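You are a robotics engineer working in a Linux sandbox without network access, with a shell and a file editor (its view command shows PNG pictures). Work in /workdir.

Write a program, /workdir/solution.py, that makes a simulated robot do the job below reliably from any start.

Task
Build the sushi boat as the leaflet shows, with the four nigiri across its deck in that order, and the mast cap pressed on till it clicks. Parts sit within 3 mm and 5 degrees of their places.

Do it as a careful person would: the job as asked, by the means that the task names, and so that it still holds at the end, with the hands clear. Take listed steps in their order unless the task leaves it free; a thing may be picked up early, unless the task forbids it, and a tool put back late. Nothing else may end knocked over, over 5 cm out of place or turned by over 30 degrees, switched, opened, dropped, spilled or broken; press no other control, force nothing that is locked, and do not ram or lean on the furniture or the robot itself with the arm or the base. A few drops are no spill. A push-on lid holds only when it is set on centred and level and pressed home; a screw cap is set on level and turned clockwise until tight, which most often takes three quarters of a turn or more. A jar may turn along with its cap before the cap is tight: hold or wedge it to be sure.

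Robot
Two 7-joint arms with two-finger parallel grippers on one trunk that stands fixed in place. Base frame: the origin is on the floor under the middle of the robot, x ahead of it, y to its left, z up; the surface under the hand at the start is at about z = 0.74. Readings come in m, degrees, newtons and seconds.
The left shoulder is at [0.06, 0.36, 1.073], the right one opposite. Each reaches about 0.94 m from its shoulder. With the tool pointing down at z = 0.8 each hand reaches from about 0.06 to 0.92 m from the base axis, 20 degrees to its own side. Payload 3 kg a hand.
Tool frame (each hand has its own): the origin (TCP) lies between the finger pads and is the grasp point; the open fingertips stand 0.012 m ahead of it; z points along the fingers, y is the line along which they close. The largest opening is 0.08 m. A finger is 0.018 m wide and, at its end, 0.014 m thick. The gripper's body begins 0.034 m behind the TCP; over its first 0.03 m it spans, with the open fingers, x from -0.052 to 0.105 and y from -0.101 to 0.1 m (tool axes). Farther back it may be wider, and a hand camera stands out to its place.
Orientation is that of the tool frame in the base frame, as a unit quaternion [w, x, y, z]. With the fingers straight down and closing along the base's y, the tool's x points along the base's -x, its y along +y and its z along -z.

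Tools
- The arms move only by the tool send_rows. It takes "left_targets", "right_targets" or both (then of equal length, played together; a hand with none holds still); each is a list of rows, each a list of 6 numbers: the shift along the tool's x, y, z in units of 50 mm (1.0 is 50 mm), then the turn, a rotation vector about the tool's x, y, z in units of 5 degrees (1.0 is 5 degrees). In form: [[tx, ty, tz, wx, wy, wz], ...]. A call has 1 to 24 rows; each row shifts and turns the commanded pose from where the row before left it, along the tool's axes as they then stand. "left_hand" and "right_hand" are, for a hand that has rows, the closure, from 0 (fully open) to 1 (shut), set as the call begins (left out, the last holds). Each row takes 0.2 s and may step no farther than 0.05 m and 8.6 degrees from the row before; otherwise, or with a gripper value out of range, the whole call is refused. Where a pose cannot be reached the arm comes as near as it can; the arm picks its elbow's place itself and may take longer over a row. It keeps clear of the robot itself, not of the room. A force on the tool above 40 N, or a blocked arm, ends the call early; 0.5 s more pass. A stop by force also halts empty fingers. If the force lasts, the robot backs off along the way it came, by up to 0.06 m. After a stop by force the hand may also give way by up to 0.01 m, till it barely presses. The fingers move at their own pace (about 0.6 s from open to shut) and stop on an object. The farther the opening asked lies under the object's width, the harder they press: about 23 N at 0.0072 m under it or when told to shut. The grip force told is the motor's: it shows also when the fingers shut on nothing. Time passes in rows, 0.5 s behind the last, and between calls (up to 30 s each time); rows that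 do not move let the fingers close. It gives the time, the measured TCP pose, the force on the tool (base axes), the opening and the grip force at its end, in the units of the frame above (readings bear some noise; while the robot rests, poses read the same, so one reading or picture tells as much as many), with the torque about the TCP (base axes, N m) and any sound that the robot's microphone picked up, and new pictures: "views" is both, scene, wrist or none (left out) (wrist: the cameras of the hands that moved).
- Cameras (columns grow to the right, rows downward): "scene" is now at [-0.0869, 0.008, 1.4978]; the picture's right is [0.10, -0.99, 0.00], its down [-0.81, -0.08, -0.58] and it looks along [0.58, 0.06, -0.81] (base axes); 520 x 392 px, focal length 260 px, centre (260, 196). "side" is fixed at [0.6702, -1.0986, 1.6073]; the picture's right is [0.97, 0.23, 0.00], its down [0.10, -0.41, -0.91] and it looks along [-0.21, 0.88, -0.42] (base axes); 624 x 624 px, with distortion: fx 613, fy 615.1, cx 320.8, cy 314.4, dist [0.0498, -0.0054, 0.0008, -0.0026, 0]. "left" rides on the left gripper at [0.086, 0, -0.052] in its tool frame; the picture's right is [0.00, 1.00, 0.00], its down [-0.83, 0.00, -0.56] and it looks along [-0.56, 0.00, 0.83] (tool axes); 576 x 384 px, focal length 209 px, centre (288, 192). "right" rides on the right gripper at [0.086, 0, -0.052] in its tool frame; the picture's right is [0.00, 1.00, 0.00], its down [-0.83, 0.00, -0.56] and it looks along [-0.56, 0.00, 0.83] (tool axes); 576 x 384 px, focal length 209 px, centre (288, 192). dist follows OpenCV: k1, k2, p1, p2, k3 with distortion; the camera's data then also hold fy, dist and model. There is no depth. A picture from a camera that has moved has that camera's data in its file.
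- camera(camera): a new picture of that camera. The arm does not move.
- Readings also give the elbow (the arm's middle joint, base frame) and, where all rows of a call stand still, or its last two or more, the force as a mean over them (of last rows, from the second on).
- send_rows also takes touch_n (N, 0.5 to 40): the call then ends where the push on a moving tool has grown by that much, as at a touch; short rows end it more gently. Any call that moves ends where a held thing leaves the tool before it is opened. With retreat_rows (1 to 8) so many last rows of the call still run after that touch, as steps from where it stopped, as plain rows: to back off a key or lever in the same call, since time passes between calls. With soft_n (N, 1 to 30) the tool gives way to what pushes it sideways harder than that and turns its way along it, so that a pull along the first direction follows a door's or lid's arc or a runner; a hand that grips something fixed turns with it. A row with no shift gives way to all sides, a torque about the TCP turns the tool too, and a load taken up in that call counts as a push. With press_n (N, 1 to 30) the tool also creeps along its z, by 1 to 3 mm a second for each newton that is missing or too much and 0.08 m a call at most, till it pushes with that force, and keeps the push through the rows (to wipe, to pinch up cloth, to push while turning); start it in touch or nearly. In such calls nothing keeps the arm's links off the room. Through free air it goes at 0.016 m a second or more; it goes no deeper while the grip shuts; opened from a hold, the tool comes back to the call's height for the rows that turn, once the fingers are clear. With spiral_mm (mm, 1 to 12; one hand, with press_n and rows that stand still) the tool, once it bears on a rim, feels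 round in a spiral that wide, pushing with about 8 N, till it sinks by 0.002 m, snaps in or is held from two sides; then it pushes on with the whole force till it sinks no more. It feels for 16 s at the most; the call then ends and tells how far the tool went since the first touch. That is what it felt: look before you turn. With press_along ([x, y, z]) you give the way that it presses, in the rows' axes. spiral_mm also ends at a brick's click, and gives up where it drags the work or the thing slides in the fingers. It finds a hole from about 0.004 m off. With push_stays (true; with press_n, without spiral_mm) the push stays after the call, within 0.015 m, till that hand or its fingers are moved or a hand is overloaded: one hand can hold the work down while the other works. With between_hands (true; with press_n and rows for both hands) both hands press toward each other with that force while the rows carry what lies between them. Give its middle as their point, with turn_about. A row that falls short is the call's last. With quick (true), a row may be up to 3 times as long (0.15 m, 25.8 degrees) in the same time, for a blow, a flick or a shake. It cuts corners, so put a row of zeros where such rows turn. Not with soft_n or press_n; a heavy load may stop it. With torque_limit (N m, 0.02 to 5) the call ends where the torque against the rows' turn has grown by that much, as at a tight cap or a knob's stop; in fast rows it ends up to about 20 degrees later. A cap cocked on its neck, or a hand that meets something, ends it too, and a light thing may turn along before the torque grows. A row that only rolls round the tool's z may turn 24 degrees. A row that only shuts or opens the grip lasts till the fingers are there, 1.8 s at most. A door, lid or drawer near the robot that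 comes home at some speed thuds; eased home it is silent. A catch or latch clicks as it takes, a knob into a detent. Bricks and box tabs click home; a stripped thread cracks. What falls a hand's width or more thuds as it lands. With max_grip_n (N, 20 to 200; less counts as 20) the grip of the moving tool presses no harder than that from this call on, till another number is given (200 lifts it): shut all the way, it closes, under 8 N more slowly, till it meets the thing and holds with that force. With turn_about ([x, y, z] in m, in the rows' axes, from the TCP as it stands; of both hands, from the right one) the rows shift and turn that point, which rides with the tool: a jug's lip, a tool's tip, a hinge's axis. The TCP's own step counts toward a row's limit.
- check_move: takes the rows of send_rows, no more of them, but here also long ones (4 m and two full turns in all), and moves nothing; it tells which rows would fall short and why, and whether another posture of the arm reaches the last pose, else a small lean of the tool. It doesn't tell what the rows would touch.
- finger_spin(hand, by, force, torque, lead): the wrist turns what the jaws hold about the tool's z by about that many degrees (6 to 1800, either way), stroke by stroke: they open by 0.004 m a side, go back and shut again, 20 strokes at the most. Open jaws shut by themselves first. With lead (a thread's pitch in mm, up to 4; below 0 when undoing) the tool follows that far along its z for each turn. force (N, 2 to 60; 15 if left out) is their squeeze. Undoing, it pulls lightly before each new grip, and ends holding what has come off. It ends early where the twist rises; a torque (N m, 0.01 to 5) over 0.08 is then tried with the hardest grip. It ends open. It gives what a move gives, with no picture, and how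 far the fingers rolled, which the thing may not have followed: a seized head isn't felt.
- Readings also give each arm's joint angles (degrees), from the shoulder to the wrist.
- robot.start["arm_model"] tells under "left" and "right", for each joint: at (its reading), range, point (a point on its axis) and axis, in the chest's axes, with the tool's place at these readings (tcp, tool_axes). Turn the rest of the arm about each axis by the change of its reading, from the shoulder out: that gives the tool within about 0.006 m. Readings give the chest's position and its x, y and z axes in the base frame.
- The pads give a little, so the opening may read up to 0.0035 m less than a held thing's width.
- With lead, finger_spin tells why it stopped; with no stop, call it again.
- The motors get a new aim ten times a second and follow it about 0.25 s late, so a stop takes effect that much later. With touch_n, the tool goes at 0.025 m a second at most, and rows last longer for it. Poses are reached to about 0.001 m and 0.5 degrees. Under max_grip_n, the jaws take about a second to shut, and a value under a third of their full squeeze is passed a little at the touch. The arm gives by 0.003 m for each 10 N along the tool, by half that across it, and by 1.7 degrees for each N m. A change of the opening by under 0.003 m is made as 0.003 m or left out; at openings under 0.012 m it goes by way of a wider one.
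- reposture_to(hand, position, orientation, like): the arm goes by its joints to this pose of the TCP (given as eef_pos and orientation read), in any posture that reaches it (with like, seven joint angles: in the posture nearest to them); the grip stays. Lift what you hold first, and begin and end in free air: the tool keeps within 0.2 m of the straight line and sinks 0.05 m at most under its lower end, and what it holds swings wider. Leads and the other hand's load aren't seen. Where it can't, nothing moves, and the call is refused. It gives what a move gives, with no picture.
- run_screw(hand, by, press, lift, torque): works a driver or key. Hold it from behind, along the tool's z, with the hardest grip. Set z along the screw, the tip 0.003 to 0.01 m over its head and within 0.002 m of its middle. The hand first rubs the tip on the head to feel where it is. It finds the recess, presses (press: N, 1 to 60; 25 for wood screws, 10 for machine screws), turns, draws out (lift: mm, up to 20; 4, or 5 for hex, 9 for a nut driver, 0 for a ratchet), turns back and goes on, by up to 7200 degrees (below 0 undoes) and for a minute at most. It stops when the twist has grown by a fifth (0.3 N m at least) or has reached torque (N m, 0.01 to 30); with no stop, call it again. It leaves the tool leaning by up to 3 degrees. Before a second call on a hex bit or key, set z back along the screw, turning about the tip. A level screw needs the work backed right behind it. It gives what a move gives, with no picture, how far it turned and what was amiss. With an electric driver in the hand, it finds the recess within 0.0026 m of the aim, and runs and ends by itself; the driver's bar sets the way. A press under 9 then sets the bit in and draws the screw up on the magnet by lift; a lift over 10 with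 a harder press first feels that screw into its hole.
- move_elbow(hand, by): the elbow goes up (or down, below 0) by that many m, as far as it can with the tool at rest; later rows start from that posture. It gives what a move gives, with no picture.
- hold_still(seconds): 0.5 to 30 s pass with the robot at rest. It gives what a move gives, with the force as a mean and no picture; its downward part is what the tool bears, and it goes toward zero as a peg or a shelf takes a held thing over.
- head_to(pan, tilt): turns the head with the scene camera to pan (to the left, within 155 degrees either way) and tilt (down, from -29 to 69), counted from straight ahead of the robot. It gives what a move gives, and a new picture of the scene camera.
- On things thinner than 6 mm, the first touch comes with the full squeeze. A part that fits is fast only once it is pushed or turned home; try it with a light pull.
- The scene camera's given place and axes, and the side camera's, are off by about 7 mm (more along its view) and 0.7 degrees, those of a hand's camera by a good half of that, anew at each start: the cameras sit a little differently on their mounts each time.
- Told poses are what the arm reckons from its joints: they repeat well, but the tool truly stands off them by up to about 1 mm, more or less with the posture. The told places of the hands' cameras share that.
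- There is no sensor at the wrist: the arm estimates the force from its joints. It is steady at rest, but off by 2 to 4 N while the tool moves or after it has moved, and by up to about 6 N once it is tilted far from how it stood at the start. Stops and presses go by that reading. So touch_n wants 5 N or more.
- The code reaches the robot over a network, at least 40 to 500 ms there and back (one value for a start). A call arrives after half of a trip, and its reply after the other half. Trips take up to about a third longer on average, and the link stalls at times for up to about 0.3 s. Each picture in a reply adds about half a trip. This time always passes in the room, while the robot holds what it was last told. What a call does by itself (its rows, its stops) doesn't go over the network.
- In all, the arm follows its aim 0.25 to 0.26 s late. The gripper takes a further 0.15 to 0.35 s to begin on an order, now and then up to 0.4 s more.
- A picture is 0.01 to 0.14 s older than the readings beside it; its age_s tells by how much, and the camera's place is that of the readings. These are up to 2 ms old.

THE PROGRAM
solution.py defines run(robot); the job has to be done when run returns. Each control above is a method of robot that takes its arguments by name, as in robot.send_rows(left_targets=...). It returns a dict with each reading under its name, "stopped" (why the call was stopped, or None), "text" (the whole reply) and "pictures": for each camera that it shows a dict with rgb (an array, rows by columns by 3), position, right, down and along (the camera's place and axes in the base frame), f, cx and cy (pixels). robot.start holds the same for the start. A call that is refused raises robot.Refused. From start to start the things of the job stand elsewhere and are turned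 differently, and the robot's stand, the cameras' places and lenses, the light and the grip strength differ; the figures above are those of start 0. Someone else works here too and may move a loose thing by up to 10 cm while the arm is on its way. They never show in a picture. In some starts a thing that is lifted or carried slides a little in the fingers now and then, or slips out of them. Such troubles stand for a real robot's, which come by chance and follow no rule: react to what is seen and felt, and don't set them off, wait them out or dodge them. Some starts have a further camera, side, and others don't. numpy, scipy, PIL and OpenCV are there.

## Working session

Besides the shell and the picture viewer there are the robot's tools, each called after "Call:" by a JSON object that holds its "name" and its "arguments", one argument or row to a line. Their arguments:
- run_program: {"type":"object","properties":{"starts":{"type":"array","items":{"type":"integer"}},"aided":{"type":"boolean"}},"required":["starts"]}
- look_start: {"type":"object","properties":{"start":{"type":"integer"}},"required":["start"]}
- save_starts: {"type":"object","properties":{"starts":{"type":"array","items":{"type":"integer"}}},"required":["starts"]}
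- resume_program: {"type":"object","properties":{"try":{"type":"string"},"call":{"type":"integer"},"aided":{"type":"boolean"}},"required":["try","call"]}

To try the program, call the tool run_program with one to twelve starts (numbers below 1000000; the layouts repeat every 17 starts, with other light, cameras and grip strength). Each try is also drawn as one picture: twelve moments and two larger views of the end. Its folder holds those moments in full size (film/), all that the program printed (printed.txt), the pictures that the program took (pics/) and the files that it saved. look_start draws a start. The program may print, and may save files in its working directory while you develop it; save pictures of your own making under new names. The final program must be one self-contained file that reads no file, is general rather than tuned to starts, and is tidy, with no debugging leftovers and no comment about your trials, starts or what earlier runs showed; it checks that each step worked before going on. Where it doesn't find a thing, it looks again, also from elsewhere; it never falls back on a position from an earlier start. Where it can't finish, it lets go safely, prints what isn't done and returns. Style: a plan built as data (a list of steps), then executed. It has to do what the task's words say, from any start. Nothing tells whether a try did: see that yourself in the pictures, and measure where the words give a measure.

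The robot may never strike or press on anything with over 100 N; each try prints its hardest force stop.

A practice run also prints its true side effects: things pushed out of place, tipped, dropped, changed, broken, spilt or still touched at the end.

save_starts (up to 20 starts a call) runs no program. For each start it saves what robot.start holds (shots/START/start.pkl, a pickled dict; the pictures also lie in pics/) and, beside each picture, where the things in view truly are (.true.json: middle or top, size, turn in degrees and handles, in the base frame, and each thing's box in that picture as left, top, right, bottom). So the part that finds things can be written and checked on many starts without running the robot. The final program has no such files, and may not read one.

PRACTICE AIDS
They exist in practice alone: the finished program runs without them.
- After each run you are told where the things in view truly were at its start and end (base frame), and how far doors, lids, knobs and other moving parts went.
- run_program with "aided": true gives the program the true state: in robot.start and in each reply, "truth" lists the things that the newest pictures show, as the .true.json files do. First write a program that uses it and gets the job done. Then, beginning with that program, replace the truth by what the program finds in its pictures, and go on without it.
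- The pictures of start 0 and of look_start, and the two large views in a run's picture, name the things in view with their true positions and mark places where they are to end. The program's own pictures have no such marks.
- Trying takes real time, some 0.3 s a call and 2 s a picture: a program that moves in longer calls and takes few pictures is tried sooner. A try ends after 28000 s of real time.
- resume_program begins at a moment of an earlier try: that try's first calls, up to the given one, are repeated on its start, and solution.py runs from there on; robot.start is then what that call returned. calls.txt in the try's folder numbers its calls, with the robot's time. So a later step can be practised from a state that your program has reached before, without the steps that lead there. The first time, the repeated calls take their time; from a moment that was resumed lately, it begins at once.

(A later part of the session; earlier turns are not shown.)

```bash
cd /workdir && cat src/b_shape.py src/e_parts.py src/f_view.py
```

```text
# ---------------------------------------------------------------- shapes (unions of convex solids, sizes in mm)

class Solid:
    """A convex solid. A smooth one shows only its outline, one that isn't drawn shows no edges at all."""

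    def __init__(self, corners, colour=None, smooth=False, drawn=True):
        self.corners = np.array(corners, float) * MM
        self.colour, self.smooth, self.drawn = colour, smooth, drawn
        self.hull = ConvexHull(self.corners)
        first = np.unique(np.round(self.hull.equations * [1, 1, 1, 100], 4), axis=0, return_index=True)[1]
        self.planes = self.hull.equations[first]
        self.middle = (self.corners.min(axis=0) + self.corners.max(axis=0)) / 2
        self.radius = np.linalg.norm(self.corners - self.middle, axis=1).max()

    def edges(self):
        """The ends of each edge and the normals of the faces on its two sides."""
        normals = self.hull.equations[:, :3]
        for face, neighbours in enumerate(self.hull.neighbors):
            for k, other in enumerate(neighbours):
                if self.drawn and other > face and normals[face] @ normals[other] < 0.9995:
                    yield *self.corners[np.delete(self.hull.simplices[face], k)], normals[face], normals[other]

    def surface(self, spacing):
        """Points all over the faces, each followed by its normal."""
        rows = []
        for triangle, plane in zip(self.corners[self.hull.simplices], self.hull.equations):
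            count = int(np.linalg.norm(triangle - np.roll(triangle, 1, axis=0), axis=1).max() / spacing * 1.5) + 1
            i, j = np.nonzero(np.add.outer(np.arange(count + 1), np.arange(count + 1)) <= count)
            points = np.c_[i, j, count - i - j] / count @ triangle
            rows.append(np.c_[points, np.tile(plane[:3], (len(points), 1))])
        rows = np.vstack(rows)
        return rows[np.unique(np.round(rows * np.repeat([1 / spacing, 1], 3)), axis=0, return_index=True)[1]]

    def hides(self, points, eye):
        """Which of the lines from the points to the eye pass through the solid."""
        hidden = np.zeros(len(points), bool)
        near = passes_near(points, eye, self.middle, self.radius)
        if near.any():
            start = points[near] @ self.planes[:, :3].T + self.planes[:, 3] + 0.05 * MM
            end = self.planes[:, :3] @ eye + self.planes[:, 3]
            crossing = start / np.where(np.abs(start - end) < 1e-12, 1e-12, start - end)
            enter = np.where(start > end, crossing, 0).max(axis=1, initial=0)
            leave = np.where(start <= end, crossing, 1).min(axis=1, initial=1)
            hidden[near] = (enter < leave) & ~((start > 0) & (end > 0)).any(axis=1)
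        return hidden


def passes_near(points, eye, middle, radius):
    offset = middle - eye
    return offset @ offset - (unit(points - eye) @ offset) ** 2 < radius ** 2


def ring(half_x, half_y, z, x=0.0, y=0.0):
    return [(x + i * half_x, y + j * half_y, z) for i, j in ((1, 1), (-1, 1), (-1, -1), (1, -1))]


def block(half_x, half_y, bottom, top, x=0.0, y=0.0):
    return ring(half_x, half_y, bottom, x, y) + ring(half_x, half_y, top, x, y)


def prism(outline, *heights):
    return [(x, y, z) for x, y in outline for z in heights]


def lathe(profile, x=0.0, y=0.0):
    angles = np.arange(16) * np.pi / 8
    return [(x + r * np.cos(a), y + r * np.sin(a), z) for r, z in profile for a in angles]


def mirrored(half):
    return half + [(x, -y) for x, y in half[::-1]]


def loop(points):
    return list(zip(points, points[1:] + points[:1]))


class Edges:
    """Points along the edges of a shape, with their directions."""

    def __init__(self, shape):
        edges = [(*edge, solid.smooth) for solid in shape.solids for edge in solid.edges()]
        edges += [(np.array(start) * MM, np.array(end) * MM, UP, UP, False) for start, end in shape.lines]
        rows = []
        for number, (start, end, left, right, smooth) in enumerate(edges):
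            count = max(1, int(np.linalg.norm(end - start) / (shape.spacing / 2)))
            for fraction in (np.arange(count) + 0.5) / count:
                rows.append([*(start + fraction * (end - start)), *unit(end - start), *left, *right,
                             smooth and left @ right > 0.6, left is right, number])
        rows = np.array(rows)
        rows = rows[(rows[:, 13] > 0) | self.exposed(shape, rows[:, :3], rows[:, 3:6], rows[:, 6:9])]
        self.points, self.tangents, self.left, self.right = (rows[:, k:k + 3] for k in (0, 3, 6, 9))
        self.rounded, self.painted, self.numbers = rows[:, 12] > 0, rows[:, 13] > 0, rows[:, 14]

    @staticmethod
    def exposed(shape, points, tangents, normals):
        """False where an edge of one solid is buried in another or flush with it."""
        angles = (np.arange(48)[:, None] + 0.5) * np.pi / 24
        circle = normals[:, None] * np.cos(angles) + np.cross(tangents, normals)[:, None] * np.sin(angles)
        filled = (shape.depth(points[:, None] + 0.2 * MM * circle) < 1e-9).sum(axis=1)
        return (filled != 24) & (filled < 44)

    def facing(self, eye):
        """Which of the points can show as an edge from the eye."""
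        rays = eye - self.points
        left, right = (self.left * rays).sum(axis=1) > 0, (self.right * rays).sum(axis=1) > 0
        return np.where(self.rounded, left != right, left | right | self.painted)


class Skin:
    """Points on the surface of a shape, with their normals and colours."""

    def __init__(self, shape):
        parts = [solid.surface(shape.spacing) for solid in shape.solids]
        rows = np.vstack(parts)
        colours = np.repeat([solid.colour or '' for solid in shape.solids], [len(part) for part in parts])
        outside = shape.depth(rows[:, :3] + 0.3 * MM * rows[:, 3:]) > 0
        self.points, self.normals, self.colours = rows[outside, :3], rows[outside, 3:], colours[outside]


class Shape:
    def __init__(self, solids, lines=(), spacing=3.0):
        self.solids, self.lines, self.spacing = solids, lines, spacing * MM
        self.corners = np.vstack([solid.corners for solid in solids])
        self.low, self.high = self.corners.min(axis=0), self.corners.max(axis=0)
        self.middle = (self.low + self.high) / 2
        self.radius = np.linalg.norm(self.corners - self.middle, axis=1).max()
        self.planes = np.vstack([solid.planes for solid in solids])
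        self.starts = np.cumsum([0] + [len(solid.planes) for solid in solids[:-1]])

    @cached_property
    def edges(self):
        return Edges(self)

    @cached_property
    def skin(self):
        return Skin(self)

    @cached_property
    def probes(self):
        """Indices of a few hundred points of the skin whose colours stand out from the table."""
        index = np.flatnonzero(~np.isin(self.skin.colours, ['', 'walnut', 'cloth']))
        return np.random.default_rng(0).permutation(index)[:240]

    def depth(self, points):
        """How far points are outside the shape (a lower bound), negative inside."""
        batches = np.array_split(points.reshape(-1, 3), points.size // 12000 + 1)
        heights = (batch @ self.planes[:, :3].T + self.planes[:, 3] for batch in batches)
        depths = [np.maximum.reduceat(height, self.starts, axis=1).min(axis=1) for height in heights]
        return np.concatenate(depths).reshape(points.shape[:-1])

    def contains(self, points, margin):
        inside = ((points > self.low - margin) & (points < self.high + margin)).all(axis=-1)
        inside[inside] = self.depth(points[inside]) < margin
        return inside

    def hides(self, points, eye):
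        hidden = np.zeros(len(points), bool)
        near = passes_near(points, eye, self.middle, self.radius)
        if near.any():
            hidden[near] = np.any([solid.hides(points[near], eye) for solid in self.solids], axis=0)
        return hidden

    def lowest(self, pose):
        return apply(pose, self.corners)[:, 2].min()

    def clearance(self, pose, obstacles, limit=0.03):
        """The distance, up to the limit, from the shape at this pose to the table and to a cloud of points."""
        local = apply(inverse(pose), obstacles)
        near = local[((local > self.low - limit) & (local < self.high + limit)).all(axis=1)]
        return min(self.depth(near).min() if len(near) else limit, self.lowest(pose) - TABLE + MM, limit)


# ---------------------------------------------------------------- the models

HULL_TOP = 52
SOCKET, PEG, PIN_X, PIN_Y = 160, -148, 75, 61.6


def hull_shape():
    """The origin is the middle of the recess, level with the top; x points to the bow."""
    side = [(-180, 50), (-140, 64.2), (-90, 73.2), (0, 76.3), (90, 73.2), (150, 58.3), (210, 34.4), (260, 5.3)]
    flank = [(-105, 48), (-105, 70.5), *side[2:5], (105, 69.5), (105, 48)]
    slabs = [mirrored(side[:2] + flank[1:2]), mirrored(flank[5:6] + side[5:]), flank, [(x, -y) for x, y in flank]]
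    solids = [Solid(prism(slab, -12, 0), 'pine', drawn=False) for slab in slabs]
    solids += [Solid(prism(mirrored(side), -14, -12), 'pine', drawn=False),
               Solid(prism(mirrored(side), -HULL_TOP, -14), 'walnut', drawn=False),
               Solid(block(10, 10, 0, 8, PEG) + ring(8, 8, 10, PEG), 'pine'),
               Solid(block(16, 16, 0, 14, SOCKET), 'walnut'),
               Solid([(x, y, z) for x, z in ((216, 0), (247, 0), (272, 28), (258, 35)) for y in (-6, 6)], drawn=False)]
    solids += [Solid(lathe([(2.9, 0), (2.9, 8.8), (1.9, 10)], x, y), smooth=True)
               for x in (-PIN_X, PIN_X) for y in (-PIN_Y, PIN_Y)]
    lines = (loop(prism(mirrored(side), 0)) + loop(ring(105, 48, 0)) + loop(ring(105, 48, -12))
             + loop(ring(6.2, 6.2, 14, SOCKET)))
    return Shape(solids, lines, spacing=5)


def deck_shape():
    solids = [Solid(block(104.3, 47.2, 2, 12), 'green'), Solid(block(102.3, 45.2, 0, 2), 'green', drawn=False)]
    solids += [Solid(block(3.9, 35, 13, 28, x), 'walnut') for x in (-100.3, 100.3)]
    return Shape(solids, spacing=4)


def railing_shape():
    return Shape([Solid(block(87, 6, 17, 25), 'red'), Solid(block(83.8, 6, 0, 17), 'red')], spacing=4)


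def cabin_shape():
    return Shape([Solid(block(22, 22, 0, 38), 'pine'), Solid(block(8, 8, 38, 44) + ring(6, 6, 46), 'pine')])


def roof_shape():
    return Shape([Solid(block(27, 27, 0, 10) + ring(4, 4, 26), 'blue'),
                  Solid(lathe([(3.2, 26), (3.2, 28), (0.5, 33)]), 'brass', smooth=True)])


def nigiri_shape(colour):
    """An arch of topping along y on a rounded block of rice."""
    top = [(29.8 * u, 25.5 - 6.5 * u * u) for u in np.linspace(-1, 1, 7)]
    under = [(29.8 * u, 19.4 - 5.9 * u * u) for u in np.linspace(-1, 1, 7)]
    solids = [Solid([(x, y, z) for x in (-13, 13) for y, z in top[k:k + 2] + under[k:k + 2]], colour, drawn=False)
              for k in range(6)]
    solids.append(Solid(ring(9, 20.2, 0) + block(11.7, 20.2, 3, 20) + block(9, 23, 3, 20), 'rice', smooth=True))
    if colour == 'omelette':
        solids.append(Solid(block(13.5, 5, 18, 26) + ring(11.3, 5, 2), 'walnut', drawn=False))
    lines = [edge for x in (-13, 13) for edge in loop([(x, y, z) for y, z in top + under[::-1]])]
    lines += [((-13, y, z), (13, y, z)) for y, z in (top[0], top[-1], under[0], under[-1])]
    return Shape(solids, lines)


def mast_shape():
    return Shape([Solid(ring(4, 4, 0) + block(6, 6, 2.5, 75), 'walnut'), Solid(block(8.9, 8.9, 75, 80), 'walnut'),
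                  Solid(block(4, 4, 80, 167) + ring(3, 3, 171), 'walnut'),
                  Solid(lathe([(3.05, 171), (3.05, 179.7), (1.75, 181)]), 'brass', smooth=True)])


def sail_shape():
    solids = [Solid(block(46, 7, z, z + 8.3), 'walnut') for z in (0, 77.7)]
    solids += [Solid(block(42, 6.8, 8.3, 21), 'blue'), Solid(block(42, 6.8, 21, 77.7), 'cloth')]
    solids += [Solid(block(8, 0.2, 54.5, 70.5, 27 * side, 6.8 * side), 'red', drawn=False) for side in (-1, 1)]
    return Shape(solids, loop(ring(4.4, 4.4, 86)))


def cap_shape():
    knob = [(7.5, 11), (9.2, 14), (9.4, 17), (8.2, 20), (5.1, 23.5), (0.5, 27)]
    return Shape([Solid(lathe([(8, 0), (8, 11)]), 'brass', smooth=True), Solid(lathe(knob), 'brass', smooth=True)],
                 spacing=2)


def stand_shape():
    return Shape([Solid(block(50.5, 62, 0, 26), 'oak'), Solid(block(4, 4, 26, 50, -8, 45), drawn=False)], spacing=5)


def slate_shape():
    return Shape([Solid(block(115, 45, 0, 12), 'slate')], spacing=5)


def leaflet_shape():
    """A board that leans back along y, with its prop behind it."""
    face = [(-210, -96.5, 2), (210, -96.5, 2), (210, 96.5, 267), (-210, 96.5, 267)]
    back = [(x, y + 2, z - 2) for x, y, z in face]
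    prop = back + [(x, 98.5, 0) for x in (-210, 210)]
    return Shape([Solid(face + back, 'paper', drawn=False), Solid(prop, drawn=False)], loop(face), spacing=10)


@lru_cache(maxsize=None)
def hand_shape(opening, margin, whole=True):
    """The gripper in its tool frame, grown by the margin except at the pads."""
    solids = [Solid(ring(19 + margin, 101 + margin, margin - 34) + ring(25 + margin, 103 + margin, -104)
                    + ring(32 + margin, 25, -90))]
    if whole:
        camera = [(94 + margin, margin - 50), (106 + margin, -68), (88, -84), (30, -102), (30, margin - 87)]
        solids += [Solid([(x, side * (12 + margin), z) for x, z in camera for side in (-1, 1)]),
                   Solid(block(11 + margin, 16 + margin, -80, margin - 44, x=-41)),
                   Solid(block(44 + margin, 67 + margin, -140, -104, y=23)),
                   Solid(block(44 + margin, 44 + margin, -190, -104))]
    sections = [[(9, 0, 13.2, 12.3 + margin / 2 * whole), (9, 0, 14.7, -7)], [(10, 6, 14.7, -7), (11, 6, 22.6, -19), (11, 3, 26, -34)]]
    for side, section in itertools.product((-1, 1), sections):
        solids.append(Solid([(i * (half + margin / 2), side * (opening / 2 + y), z)
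                             for half, inner, outer, z in section for i in (-1, 1)
                             for y in (inner, outer + margin / 2)]))
    return Shape(solids)


# ---------------------------------------------------------------- pictures

@dataclass(eq=False)
class Thing:
    """Its pose is in the base frame or, while it is held, in the frame of the tool."""
    name: str
    shape: Shape
    pose: np.ndarray = None
    held: bool = False
    folds: int = 1      # it is the same after so many equal turns about z
    rests: tuple = ()   # the ways it can lie; none for a thing that is never tilted
    grips: tuple = ()
    soft: bool = False
    hangs: bool = False  # so far below the fingers that the least swing counts
    sharpness: float = 0.33  # the least share of its edges that show in a picture
    misses: Counter = field(default_factory=Counter)  # how often an arm has failed with a grip

    @property
    def middle(self):
        return apply(self.pose, self.shape.middle)

    @property
    def pivot(self):
        return np.zeros(3) if self.held else self.middle

    @property
    def stands(self):
        """Whether it is upright, as it can be only in a hole or on a peg."""
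        return self.hangs and tilt_of(self.pose) < 10

    @cached_property
    def spins(self):
        return np.array([turn('z', 360 * k / self.folds) for k in range(self.folds)])

    def at(self, pose):
        return replace(self, pose=pose)


class Camera:
    """A hand's camera: where it is said to sit on the tool, and where it has been found to sit."""

    def __init__(self, lens, nominal):
        self.lens, self.nominal, self.mount = lens, nominal, nominal

    def viewpoint(self, target, distance, bearing, elevation):
        """The tool's pose that makes the camera look at the target from this direction (degrees)."""
        tool = turn('z', bearing) @ turn('y', elevation - 56) @ POINT_DOWN
        camera = tool @ self.mount
        return shift(*(target - distance * camera[:3, 2] - camera[:3, 3])) @ tool


class View:
    def __init__(self, camera, rgb, tool, opening):
        self.camera, self.lens, self.rgb, self.tool = camera, camera.lens, rgb, tool
        self.image = rgb.astype(np.float32) / 255
        self.hand = Thing('hand', hand_shape(round(opening / MM) - 1, 3, whole=False), shift(z=MM), held=True)

    @property
    def pose(self):
        return self.tool @ self.camera.mount

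    def frame(self, thing):
        """What takes the frame that the thing's pose is given in to the camera's frame."""
        return inverse(self.camera.mount if thing.held else self.pose)

    def unhidden(self, points, others):
        """Which of these points in the camera's frame are in the picture, with nothing before them."""
        seen = self.lens.covers(points)
        for other in [self.hand, *others]:
            back = inverse(self.frame(other) @ other.pose)
            seen[seen] = ~other.shape.hides(apply(back, points[seen]), back[:3, 3])
        return seen

    def edges_of(self, thing, scene):
        """Indices of the thing's edge points that show here."""
        pose, edges = self.frame(thing) @ thing.pose, thing.shape.edges
        index = np.flatnonzero(edges.facing(inverse(pose)[:3, 3]))
        others = [other for other in scene if other.name != thing.name]
        return index[self.unhidden(apply(pose, edges.points[index]), [thing, *others])]

    def outline(self, thing, solid):
        """The pixels that a solid of a thing covers, as a polygon."""
        corners = apply(self.frame(thing) @ thing.pose, solid.corners)
        ahead, behind = corners[corners[:, 2] > 0.01], corners[corners[:, 2] <= 0.01]
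        cuts = [a + (b - a) * (a[2] - 0.01) / (a[2] - b[2]) for a in ahead for b in behind]
        pixels = self.lens.project(np.vstack([ahead, *cuts])) if len(ahead) else [(-9, -9)]
        return cv2.convexHull(np.round(pixels).astype(np.int32))

    def evidence(self, materials, scene):
        """How far each pixel speaks for each material; known things account for the pixels that they cover."""
        codes = self.rgb // 4 @ np.array([64 * 64, 64, 1])
        maps = np.array([odds(material, 'table')[codes] for material in materials])
        for layer in [maps[k] for k in np.flatnonzero(materials == 'rice')]:
            glare = cv2.morphologyEx((layer > 0).astype(np.uint8), cv2.MORPH_OPEN, np.ones((37, 37), np.uint8))
            layer[(cv2.dilate(glare, np.ones((37, 37), np.uint8)) > 0) & (layer > 0)] = -0.2
        covers = {}
        for thing in [self.hand, *scene]:
            for solid in thing.shape.solids:
                cover = covers.setdefault(solid.colour, np.zeros(codes.shape, np.uint8))
                cv2.fillConvexPoly(cover, self.outline(thing, solid), 1)
        for colour, cover in covers.items():
            inside = np.nonzero(cv2.dilate(cover, np.ones((3, 3), np.uint8)))
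            for material, layer in zip(materials, maps):
                beyond = odds(material, colour)[codes[inside]] if colour else 0
                beyond, least = (1.4 * beyond - 0.4, -1) if colour == 'slate' else (2 * beyond - 1, 0)
                layer[inside] = np.maximum(np.minimum(layer[inside], beyond), least)
        maps[:, [0, -1]] = maps[:, :, [0, -1]] = 0
        return maps
```

```bash
cd /workdir && cat src/g_fit.py src/h_find.py src/l_scene.py
```

```text
# ---------------------------------------------------------------- fitting poses
# The rows of a slack are the ways in which a pose may be off: in mm along, then in degrees about, the axes of its frame.

FIT_UNITS = np.repeat([MM, DEG], 3)
FREE = np.diag([5, 5, 4, 8, 8, 8])
LEVEL = np.diag([8, 8, 0.5, 0.2, 0.2, 8])
FLAT = np.diag([8, 8, 0.002, 0.002, 0.002, 8])
UPRIGHT = np.diag([2, 2, 0.3, 0.02, 0.02, 3])
SEATED = np.diag([2, 2, 2, 1, 1, 3])
IN_SOCKET = np.diag([1, 1, 0.4, 0.3, 0.3, 0.5])
JUST_GRIPPED = np.diag([0.1, 0.5, 0.03, 0.03, 0.03, 0.1])
STEADY = np.diag([0.2] * 6)
BETWEEN_PADS = np.diag([4, 0.2, 4, 0.3, 5, 0.3])
HANGING = np.diag([0.05, 0.05, 0.3, 0.1, 3, 0.1])
MOUNT_SLACK = np.diag([3, 3, 7, 0.3, 0.3, 0.3])


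def stiffness_of(*slacks):
    return block_diag(*(np.linalg.inv(slack.T @ slack) for slack in slacks))


def nudged(thing, step):
    """The thing's pose after a shift and a turn about its pivot."""
    return shift(*thing.pivot) @ from_vector(step * FIT_UNITS) @ shift(*-thing.pivot) @ thing.pose


class Trace:
    """Edge points of a thing in a picture, and how fast they move across their edges with its pose or the camera's."""

    def __init__(self, thing, view, index):
        frame, edges = view.frame(thing), thing.shape.edges
        pose = frame @ thing.pose
        points = apply(pose, edges.points[index])
        self.image, self.numbers = view.image, edges.numbers[index]
        self.span = 3 * MM * view.lens.focal / np.median(points[:, 2])
        self.pixels, self.normals = edge_normals(points, edges.tangents[index] @ pose[:3, :3].T, view.lens)
        slopes = pixel_slopes(points, self.normals, view.lens)
        twists = np.cross(points - apply(frame, thing.pivot), slopes)
        self.by_thing = np.c_[slopes @ frame[:3, :3], twists @ frame[:3, :3]] * FIT_UNITS
        self.by_camera = -np.c_[slopes, np.cross(points, slopes)] * FIT_UNITS

    def contrasts(self, reach):
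        return contrasts(self.image, self.pixels, self.normals, reach, self.span)

    def match(self, reach):
        """Offsets to the edges in the picture, and how far each can be trusted."""
        offsets, contrast = likeliest_edges(self.contrasts(reach + 0.5), reach)
        weights = np.minimum(1, contrast / max(0.12, 0.05 * reach)) ** 2 / (1 + (offsets / (0.3 * reach)) ** 2) ** 2
        return offsets, weights * np.where(crowded(self.pixels, self.normals, self.numbers), 0.1, 1)


def traces(thing, views, scene):
    shown = [(view, view.edges_of(thing, scene)) for view in views]
    return [Trace(thing, view, index) for view, index in shown if len(index) > 3]


def scan(thing, slack, views, scene, reach=24):
    """Moves a thing to where, within its slack, its edges meet the most contrast."""
    found, random = traces(thing, views, scene), np.random.default_rng(0)
    if not found:
        return
    keep = random.permutation(sum(len(trace.pixels) for trace in found))[:800]
    slopes = np.vstack([trace.by_thing for trace in found])[keep]
    profiles = np.vstack([trace.contrasts(reach) for trace in found])[keep]
    profiles = profiles / (profiles + 0.15)
    profiles[:, [0, -1]] = profiles.mean()
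    steps, stiffness = np.zeros((1, 6)), stiffness_of(slack)
    for scale, blur in ((1, 3), (0.5, 2.5), (0.3, 2), (0.2, 1.5), (0.1, 1), (0.05, 1)):
        steps = np.vstack([steps, random.choice(steps, 1200) + random.normal(size=(1200, len(slack))) @ slack * scale])
        places = np.clip(np.rint(2 * (steps @ slopes.T + reach)), 0, 4 * reach).astype(int)
        scores = gaussian_filter1d(profiles, blur, axis=1)[np.arange(len(keep)), places].mean(axis=1)
        steps = steps[np.argsort(0.002 * (steps @ stiffness * steps).sum(axis=1) - scores)[:20]]
    thing.pose = nudged(thing, steps[0])


def adjust(slacks, views, scene, reaches=(3, 3, 2, 2, 1.5, 1.5), cameras=()):
    """Moves things, each with its slack, and cameras on their mounts, till the edges fall on those in the pictures."""
    movers = [*slacks, *cameras]
    stiffness = stiffness_of(*slacks.values(), *[MOUNT_SLACK] * len(cameras))
    moved = np.zeros((len(movers), 6))
    for number, reach in enumerate(reaches):
        if number % 4 == 0:
            shown = {(thing, view): view.edges_of(thing, scene) for thing in slacks for view in views}
        matrix, pull = stiffness.copy(), -stiffness @ moved.ravel()
        for (thing, view), index in shown.items():
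            if len(index) > 3:
                trace = Trace(thing, view, index)
                offsets, weights = trace.match(reach)
                slopes = np.zeros((len(index), len(movers), 6))
                slopes[:, movers.index(thing)] = trace.by_thing
                if view.camera in cameras:
                    slopes[:, movers.index(view.camera)] = trace.by_camera
                slopes = slopes.reshape(len(index), -1)
                matrix += slopes.T @ (slopes * weights[:, None])
                pull += slopes.T @ (weights * offsets)
        steps = np.linalg.solve(matrix, pull).reshape(-1, 6)
        moved += steps
        for mover, step in zip(movers, steps):
            if mover in slacks:
                mover.pose = nudged(mover, step)
            else:
                mover.mount = mover.mount @ from_vector(step * FIT_UNITS)


def edge_support(thing, views, scene):
    """The share of the thing's edges in view that the pictures show. Out of the hand, its ends count like its sides."""
    found = traces(thing, views, scene)
    if not found:
        return 0
    across = unit(np.vstack([trace.by_thing[:, :3] for trace in found]))
    rarity = (across @ np.linalg.inv(across.T @ across / len(across) + 0.02 * np.eye(3)) * across).sum(axis=1)
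    hits = np.concatenate([trace.match(3)[1] > 0.08 for trace in found])
    return np.average(hits, weights=None if thing.held else rarity)


def fit(thing, slack, views, scene):
    """Fits a thing to the edges in the pictures and gives the support that it finds there."""
    scan(thing, slack, views, scene)
    adjust({thing: slack}, views, scene)
    return edge_support(thing, views, scene)


def track(thing, slack, views, scene):
    """Like fit, but keeps to the edges nearest to the thing's pose unless others bear it out clearly better."""
    near, far = thing.at(thing.pose), thing.at(thing.pose)
    adjust({near: slack}, views, scene)
    supports = edge_support(near, views, scene), fit(far, slack, views, scene)
    support, thing.pose = (supports[1], far.pose) if supports[1] > supports[0] + 0.1 else (supports[0], near.pose)
    return support


def pose_in_hand(thing, view, scene, downs):
    """Where a held thing is now: as before, or clearly slid or swung between the pads, most likely downward."""
    steady = thing.at(thing.pose)
    adjust({steady: STEADY}, [view], scene)
    best = max(edge_support(steady, [view], scene) / 0.65, 0.55), thing.pose
    in_view = len(view.edges_of(steady, scene)) + 1
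    sliding = np.vstack([STEADY, np.pad(3 * downs, ((0, 0), (0, 3))), np.diag([0, 0, 0, 0.5, 8 if thing.soft else 0.3, 0])])
    starts = [(shift(*down * slide * MM) @ turn('y', swing), sliding, 1)
              for down, slide, swing in itertools.product(downs, (0, 5, 10), (0, -20, 20) if thing.soft else (0,))]
    starts += [(shift(x * MM) @ turn('y', swing), BETWEEN_PADS, 0.85) for x, swing in ((-4, 0), (4, 0), (0, -10), (0, 10))]
    for start, slack, trust in starts if best[0] < 1 else []:
        trial = thing.at(start @ thing.pose)
        support = trust * fit(trial, slack, [view], scene) * min(1, len(view.edges_of(trial, scene)) / in_view)
        best = max(best, (support, trial.pose), key=itemgetter(0))
    return best[1]


# ---------------------------------------------------------------- finding things

WORK_AREA = np.array([(0.22, -0.7), (0.86, 0.7)])
LEVELS = TABLE + np.array([0, 12, 26, HULL_TOP - 12, HULL_TOP]) * MM
merit_of = itemgetter(1)


class Search:
    """Tries poses of a thing, within a radius of a point, against the colours in some pictures."""

    def __init__(self, thing, views, scene, near=UP, radius=np.inf):
        self.thing, self.shape, self.views, self.scene = thing, thing.shape, views, scene
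        self.near, self.radius = near, radius
        self.random = np.random.default_rng(0)
        skin, probes = self.shape.skin, self.shape.probes
        self.points, self.normals = skin.points[probes], skin.normals[probes]
        materials, self.layers = np.unique(skin.colours[probes], return_inverse=True)
        self.maps = [view.evidence(materials, scene) for view in views]

    def scores(self, poses):
        """For each pose: the evidence for it, and the most that these pictures could give."""
        total, most = np.zeros((2, len(poses)))
        points, normals = self.points.T.astype(np.float32), self.normals.T.astype(np.float32)
        for view, maps in zip(self.views, self.maps):
            local = view.frame(self.thing) @ poses
            middles = self.middles(local)
            near = view.lens.covers(middles + [0, 0, 2 * self.shape.radius], 0)
            local = local[near].astype(np.float32)
            x, y, z = (local[:, :3, :3] @ points + local[:, :3, 3:]).transpose(1, 0, 2)
            scale = np.float32(view.lens.focal) / np.maximum(z, 0.01)
            columns, rows = (np.clip(value * scale + np.float32(centre + 0.5), 0, int(size - 1)).astype(np.int32)
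                             for value, centre, size in zip((x, y), view.lens.centre, view.lens.size))
            facing = -((local[:, None, :3, 3] @ local[:, :3, :3])[:, 0] @ normals + (points * normals).sum(axis=0))
            weights, values = np.maximum(facing, 0), maps[self.layers, rows, columns]
            share = 1 / np.linalg.norm(middles[near], axis=1) / len(self.layers)
            total[near] += share * (weights * (values + 0.2 * (values != 0))).sum(axis=1)
            most[near] += share * (weights * (values != 0)).sum(axis=1)
        return total, most

    def middles(self, poses):
        return poses[:, :3, :3] @ self.shape.middle + poses[:, :3, 3]

    def possible(self, poses):
        """Those of the poses that are in the work area and not inside another thing."""
        middles = self.middles(poses)
        free = ((middles[:, :2] > WORK_AREA[0]) & (middles[:, :2] < WORK_AREA[1] + self.shape.radius / 2)).all(axis=1)
        free &= np.linalg.norm((middles - self.near)[:, :2], axis=1) < self.radius
        points = self.points[:15] @ poses[:, :3, :3].transpose(0, 2, 1) + poses[:, None, :3, 3]
        free &= points[:, :, 2].min(axis=1) > TABLE - 6 * MM
        for other in self.scene:
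            back = inverse(other.pose)
            free &= ~other.shape.contains(apply(back, middles), 3 * MM)
            free[free] = other.shape.contains(apply(back, points[free]), -3 * MM).sum(axis=1) < 4
        return poses[free]

    def guesses(self, layer, lifts, lean, count):
        """Poses that put some point of one material on the line of sight through a pixel of its colour."""
        rays, chances = [], []
        for view, maps in zip(self.views, self.maps):
            labels = cv2.connectedComponents((cv2.blur(maps[layer], (3, 3)) > 0.3).astype(np.uint8))[1]
            rows, columns = np.nonzero(labels)
            chances.append(np.minimum(1, (100 / np.bincount(labels.ravel())[labels[rows, columns]]) ** 0.5))
            sights = np.c_[(np.c_[columns, rows] - view.lens.centre) / view.lens.focal, np.ones(len(rows))]
            rays.append(np.c_[np.tile(view.pose[:3, 3], (len(rows), 1)), sights @ view.pose[:3, :3].T])
        rays, chances = np.vstack(rays), np.concatenate(chances)
        if not len(rays):
            return np.zeros((0, 4, 4))
        rays = self.random.choice(rays, 8 * count, p=chances / chances.sum())
        resting = [raised(rest, TABLE + lift * MM - self.shape.lowest(rest))
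                   for rest in self.thing.rests or [np.eye(4)] for lift in lifts]
        poses = self.random.choice(resting, len(rays))
        spins = Rotation.from_rotvec(np.outer(self.random.uniform(0, 2 * np.pi, len(rays)), UP))
        leans = Rotation.from_rotvec(self.random.normal(size=(len(rays), 3)) * lean * DEG)
        poses[:, :3, :3] = (spins * leans).as_matrix() @ poses[:, :3, :3]
        points = self.random.choice(self.points[self.layers == layer], len(rays))
        points = (poses[:, :3, :3] @ points[..., None])[..., 0] + poses[:, :3, 3]
        reach = (points[:, 2] - rays[:, 2]) / np.minimum(rays[:, 5], -0.01)
        poses[:, :3, 3] += rays[:, :3] + reach[:, None] * rays[:, 3:] - points
        return self.possible(poses)[:count]

    def varied(self, poses, steps):
        """The poses, each shifted and turned about the middle of the thing's colours by its step."""
        result = poses.copy()
        result[:, :3, :3] = Rotation.from_rotvec(steps[:, 3:]).as_matrix() @ poses[:, :3, :3]
        result[:, :3, 3] += steps[:, :3] + (poses - result)[:, :3, :3] @ self.points.mean(axis=0)
        return result

    def climb(self, poses, slack, rounds, brood=32):
        """Moves each pose, again and again, to the mean of the best among others near it."""
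        spread = np.tile(slack * FIT_UNITS, (len(poses), 1))
        for _ in range(rounds):
            steps = self.random.normal(size=(len(poses), brood, 6)) * spread[:, None]
            scores = self.scores(self.varied(np.repeat(poses, brood, axis=0), steps.reshape(-1, 6)))[0]
            best = np.take_along_axis(steps, np.argsort(-scores.reshape(-1, brood, 1), axis=1)[:, :6], axis=1)
            poses = self.varied(poses, best.mean(axis=1))
            spread = 0.55 * spread + 0.42 * np.sqrt((best ** 2).mean(axis=1))
        return poses

    def distinct(self, poses, count, distance, angle):
        """The best of the poses, without those that are near a better one."""
        poses, chosen = poses[np.argsort(-self.scores(poses)[0])], []
        while len(poses) and len(chosen) < count:
            chosen.append(poses[0])
            twins = (poses[0] @ self.thing.spins)[:, :3, :3].reshape(-1, 9)
            cosines = ((poses[:, :3, :3].reshape(-1, 9) @ twins.T).max(axis=1) - 1) / 2
            distances = np.linalg.norm(self.middles(poses) - self.middles(poses[:1]), axis=1)
            poses = poses[(distances > distance) | (cosines < np.cos(angle * DEG))]
        return np.reshape(chosen, (-1, 4, 4))

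    def alternatives(self, pose):
        """Poses that are easily mistaken for this one: slid along the thing's length, or turned end for end."""
        offsets = np.linspace(-0.5, 0.5, 41) * self.shape.radius
        offset = offsets[self.scores(pose @ np.array([shift(x) for x in offsets]))[0].argmax()]
        poses = [pose @ shift(offset)] if abs(offset) > 8 * MM else []
        if self.thing.folds == 1:
            poses.append(pose @ turn('z', 180))
        if self.thing.folds > 4:
            poses.append(self.varied(pose[None], np.array([[0, 0, 0, 0, 0, np.pi]]))[0])
        return poses

    def swept(self, pose):
        """The pose laid flat and turned about the thing's one spot of colour, to where its edges show best."""
        spot = self.points.mean(axis=0)
        poses = np.array([shift(*apply(pose, spot)) @ turn('z', angle) @ self.thing.rests[0] @ shift(*-spot)
                          for angle in range(0, 360, 2)])
        return max(self.possible(poses), default=pose, key=lambda pose: sum(
            trace.match(3)[1].sum() for trace in traces(self.thing.at(pose), self.views, self.scene)))

    def candidates(self, lifts, effort, lean):
        radius = np.linalg.norm(np.ptp(self.points, axis=0)) / 2
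        step = np.clip(radius / MM / 12, min(4, radius / MM / 4), None)
        slack = np.array([step, step, min(step, 3), 8, 8, 15] if self.thing.rests else [step, step, 0, 0, 0, 8])
        counts = 10 * effort * np.bincount(self.layers)
        poses = np.vstack([self.guesses(layer, lifts, lean, count) for layer, count in enumerate(counts)])
        poses = self.distinct(poses, 24 * effort, radius / 2, 30)
        for rounds, count, scale in ((5, 6 * effort, 1), (14, 4 * effort, 0.6)):
            if len(poses):
                poses = self.distinct(self.possible(self.climb(poses, slack * scale, rounds)), count, radius / 4, 20)
        return [self.swept(pose) for pose in poses[:2]] if self.thing.name == 'mast' else list(poses)

    def judge(self, pose):
        """The pose fitted to the edges, and how well colours and edges bear it out (0 if they don't).

        Where the thing was last seen, its edges are enough: glare or shade may hide its colours.
        """
        trial = self.thing.at(pose)
        support = fit_resting(trial, self.views, self.scene)
        (total,), (most,) = self.scores(trial.pose[None])
        if self.thing.pose is not None and support > 0.5 and np.less(apart(trial.pose, self.thing.pose), (0.004, 5)).all():
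            total = max(total, 0.2 * most)
        DBG.append((trial.name, trial.pose, total, most, support))
        shown = most > 0.06 * len(self.views) ** 0.5 and support > trial.sharpness
        shown = shown and total > most * (0.15 if support < 0.6 else -0.1) and len(self.possible(trial.pose[None]))
        return trial.pose, (total + 0.4 * most) * support ** 2 * shown


def levelled(thing):
    """The thing's pose set flat on the surface that it seems to rest on."""
    ups = np.vstack([(rest @ thing.spins)[:, 2, :3] for rest in thing.rests or [np.eye(4)]]) @ thing.pose[:3, :3].T
    up = ups[ups[:, 2].argmax()]
    axis = np.cross(up, UP)
    pose = nudged(thing, np.r_[0, 0, 0, unit(axis) * np.arctan2(np.linalg.norm(axis), up[2]) / DEG])
    lifts = LEVELS - thing.shape.lowest(pose)
    return raised(pose, lifts[np.abs(lifts).argmin()])


def fit_resting(thing, views, scene):
    """Fits a thing to the edges in the pictures, as lying flat unless it clearly leans; gives the support."""
    flat, leaning = thing.at(levelled(thing)), thing.at(thing.pose)
    support, thing.pose = fit(flat, LEVEL, views, scene), flat.pose
    other = 0.92 * fit(leaning, FREE, views, scene) if thing.rests else 0
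    distance, angle = apart(leaning.pose, levelled(leaning))
    if other > support + 0.15 or (other > support and (angle > 6 or distance > 4 * MM)):
        support, thing.pose = other, leaning.pose
    return support


def shows(thing, views, scene):
    """Whether the pictures show the thing at its pose: by its edges, or by some of them and by its colours."""
    trial = thing.at(thing.pose)
    adjust({trial: 3 * STEADY}, views, scene)
    support = edge_support(trial, views, scene)
    (colour,), _ = Search(trial, views, scene).scores(trial.pose[None])
    return support > 0.5 or (support > 0.6 * thing.sharpness and colour > 0.025 * len(views))


def find(thing, views, scene, lifts, near, radius):
    """The pose at which both the colours and the edges show the thing, or None; lifts are heights (mm) to try."""
    search = Search(thing, views, scene, near, radius)
    for effort, lean in ((2, 0), (6, 0), (6, 30))[:3 if thing.rests else 2]:
        poses = search.candidates(lifts, effort, lean) + ([] if thing.pose is None else [thing.pose])
        best = max(map(search.judge, poses), key=merit_of, default=(None, 0))
        if merit_of(best):
            for _ in range(2):
                best = max([best, *map(search.judge, search.alternatives(best[0]))], key=merit_of)
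            return best[0]
    return None


# ---------------------------------------------------------------- what stands where

class Scene:
    def __init__(self):
        self.things = make_things()
        self.built = []
        self.ground = None

    def __getitem__(self, name):
        return self.things[name]

    def known(self, *without):
        return [thing for thing in self.things.values() if thing.pose is not None and thing not in without]

    def obstacles(self, *without):
        clouds = [apply(thing.pose, thing.shape.skin.points) for thing in self.known(*without) if not thing.held]
        return np.vstack([np.zeros((0, 3)), *clouds])

    def relocate(self, thing, pose):
        """Gives a thing a new pose; what is built on the hull goes with the hull."""
        for part in self.built if thing is self['hull'] else []:
            part.pose = pose @ inverse(thing.pose) @ part.pose
        thing.pose = pose

    def as_built(self, thing):
        """A thing as it looks now, and the other things that are known."""
        if thing is not self['hull'] or not self.built:
            return thing, self.known(thing)
        solids = [Solid(apply(inverse(thing.pose) @ part.pose, solid.corners) / MM, solid.colour, solid.smooth, solid.drawn)
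                  for part in [thing, *self.built] for solid in part.shape.solids]
        return replace(thing, shape=Shape(solids, thing.shape.lines, spacing=5)), self.known(thing, *self.built)

    def mark_ground(self):
        """The table is known to lie between the things that stand on it."""
        self.ground = ConvexHull(self.obstacles()[:, :2]).equations

    def on_ground(self, points):
        return (points[:, :2] @ self.ground[:, :2].T + self.ground[:, 2]).max(axis=1) < -0.01

    def free_spots(self, thing, near):
        """Open places on the table, the best first."""
        grid = np.mgrid[0.3:0.72:0.015, -0.5:0.5:0.015].reshape(2, -1).T
        grid = grid[self.on_ground(grid)]
        room = cKDTree(self.obstacles(thing)[:, :2]).query(grid)[0]
        merit = np.minimum(room, 0.12) - 0.1 * np.linalg.norm(grid - near[:2], axis=1)
        spots = []
        for spot in grid[np.argsort(-merit)]:
            if all(np.linalg.norm(spot - other) > 0.09 for other in spots):
                spots.append(spot)
        return spots[:5]

    def parking_poses(self, thing, rest, spot):
        """Poses, all lying like rest, in which a thing can be left at a spot."""
        obstacles = self.obstacles(thing)
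        for yaw in range(0, 360 if tilt_of(rest) else 180, 45):
            pose = shift(*spot) @ turn('z', yaw) @ rest
            pose = raised(pose, TABLE - thing.shape.lowest(pose))
            crowded_in = thing.shape.contains(apply(inverse(pose), obstacles), 0.015).any()
            if not crowded_in and self.on_ground(apply(pose, thing.shape.corners)).all():
                yield pose
```

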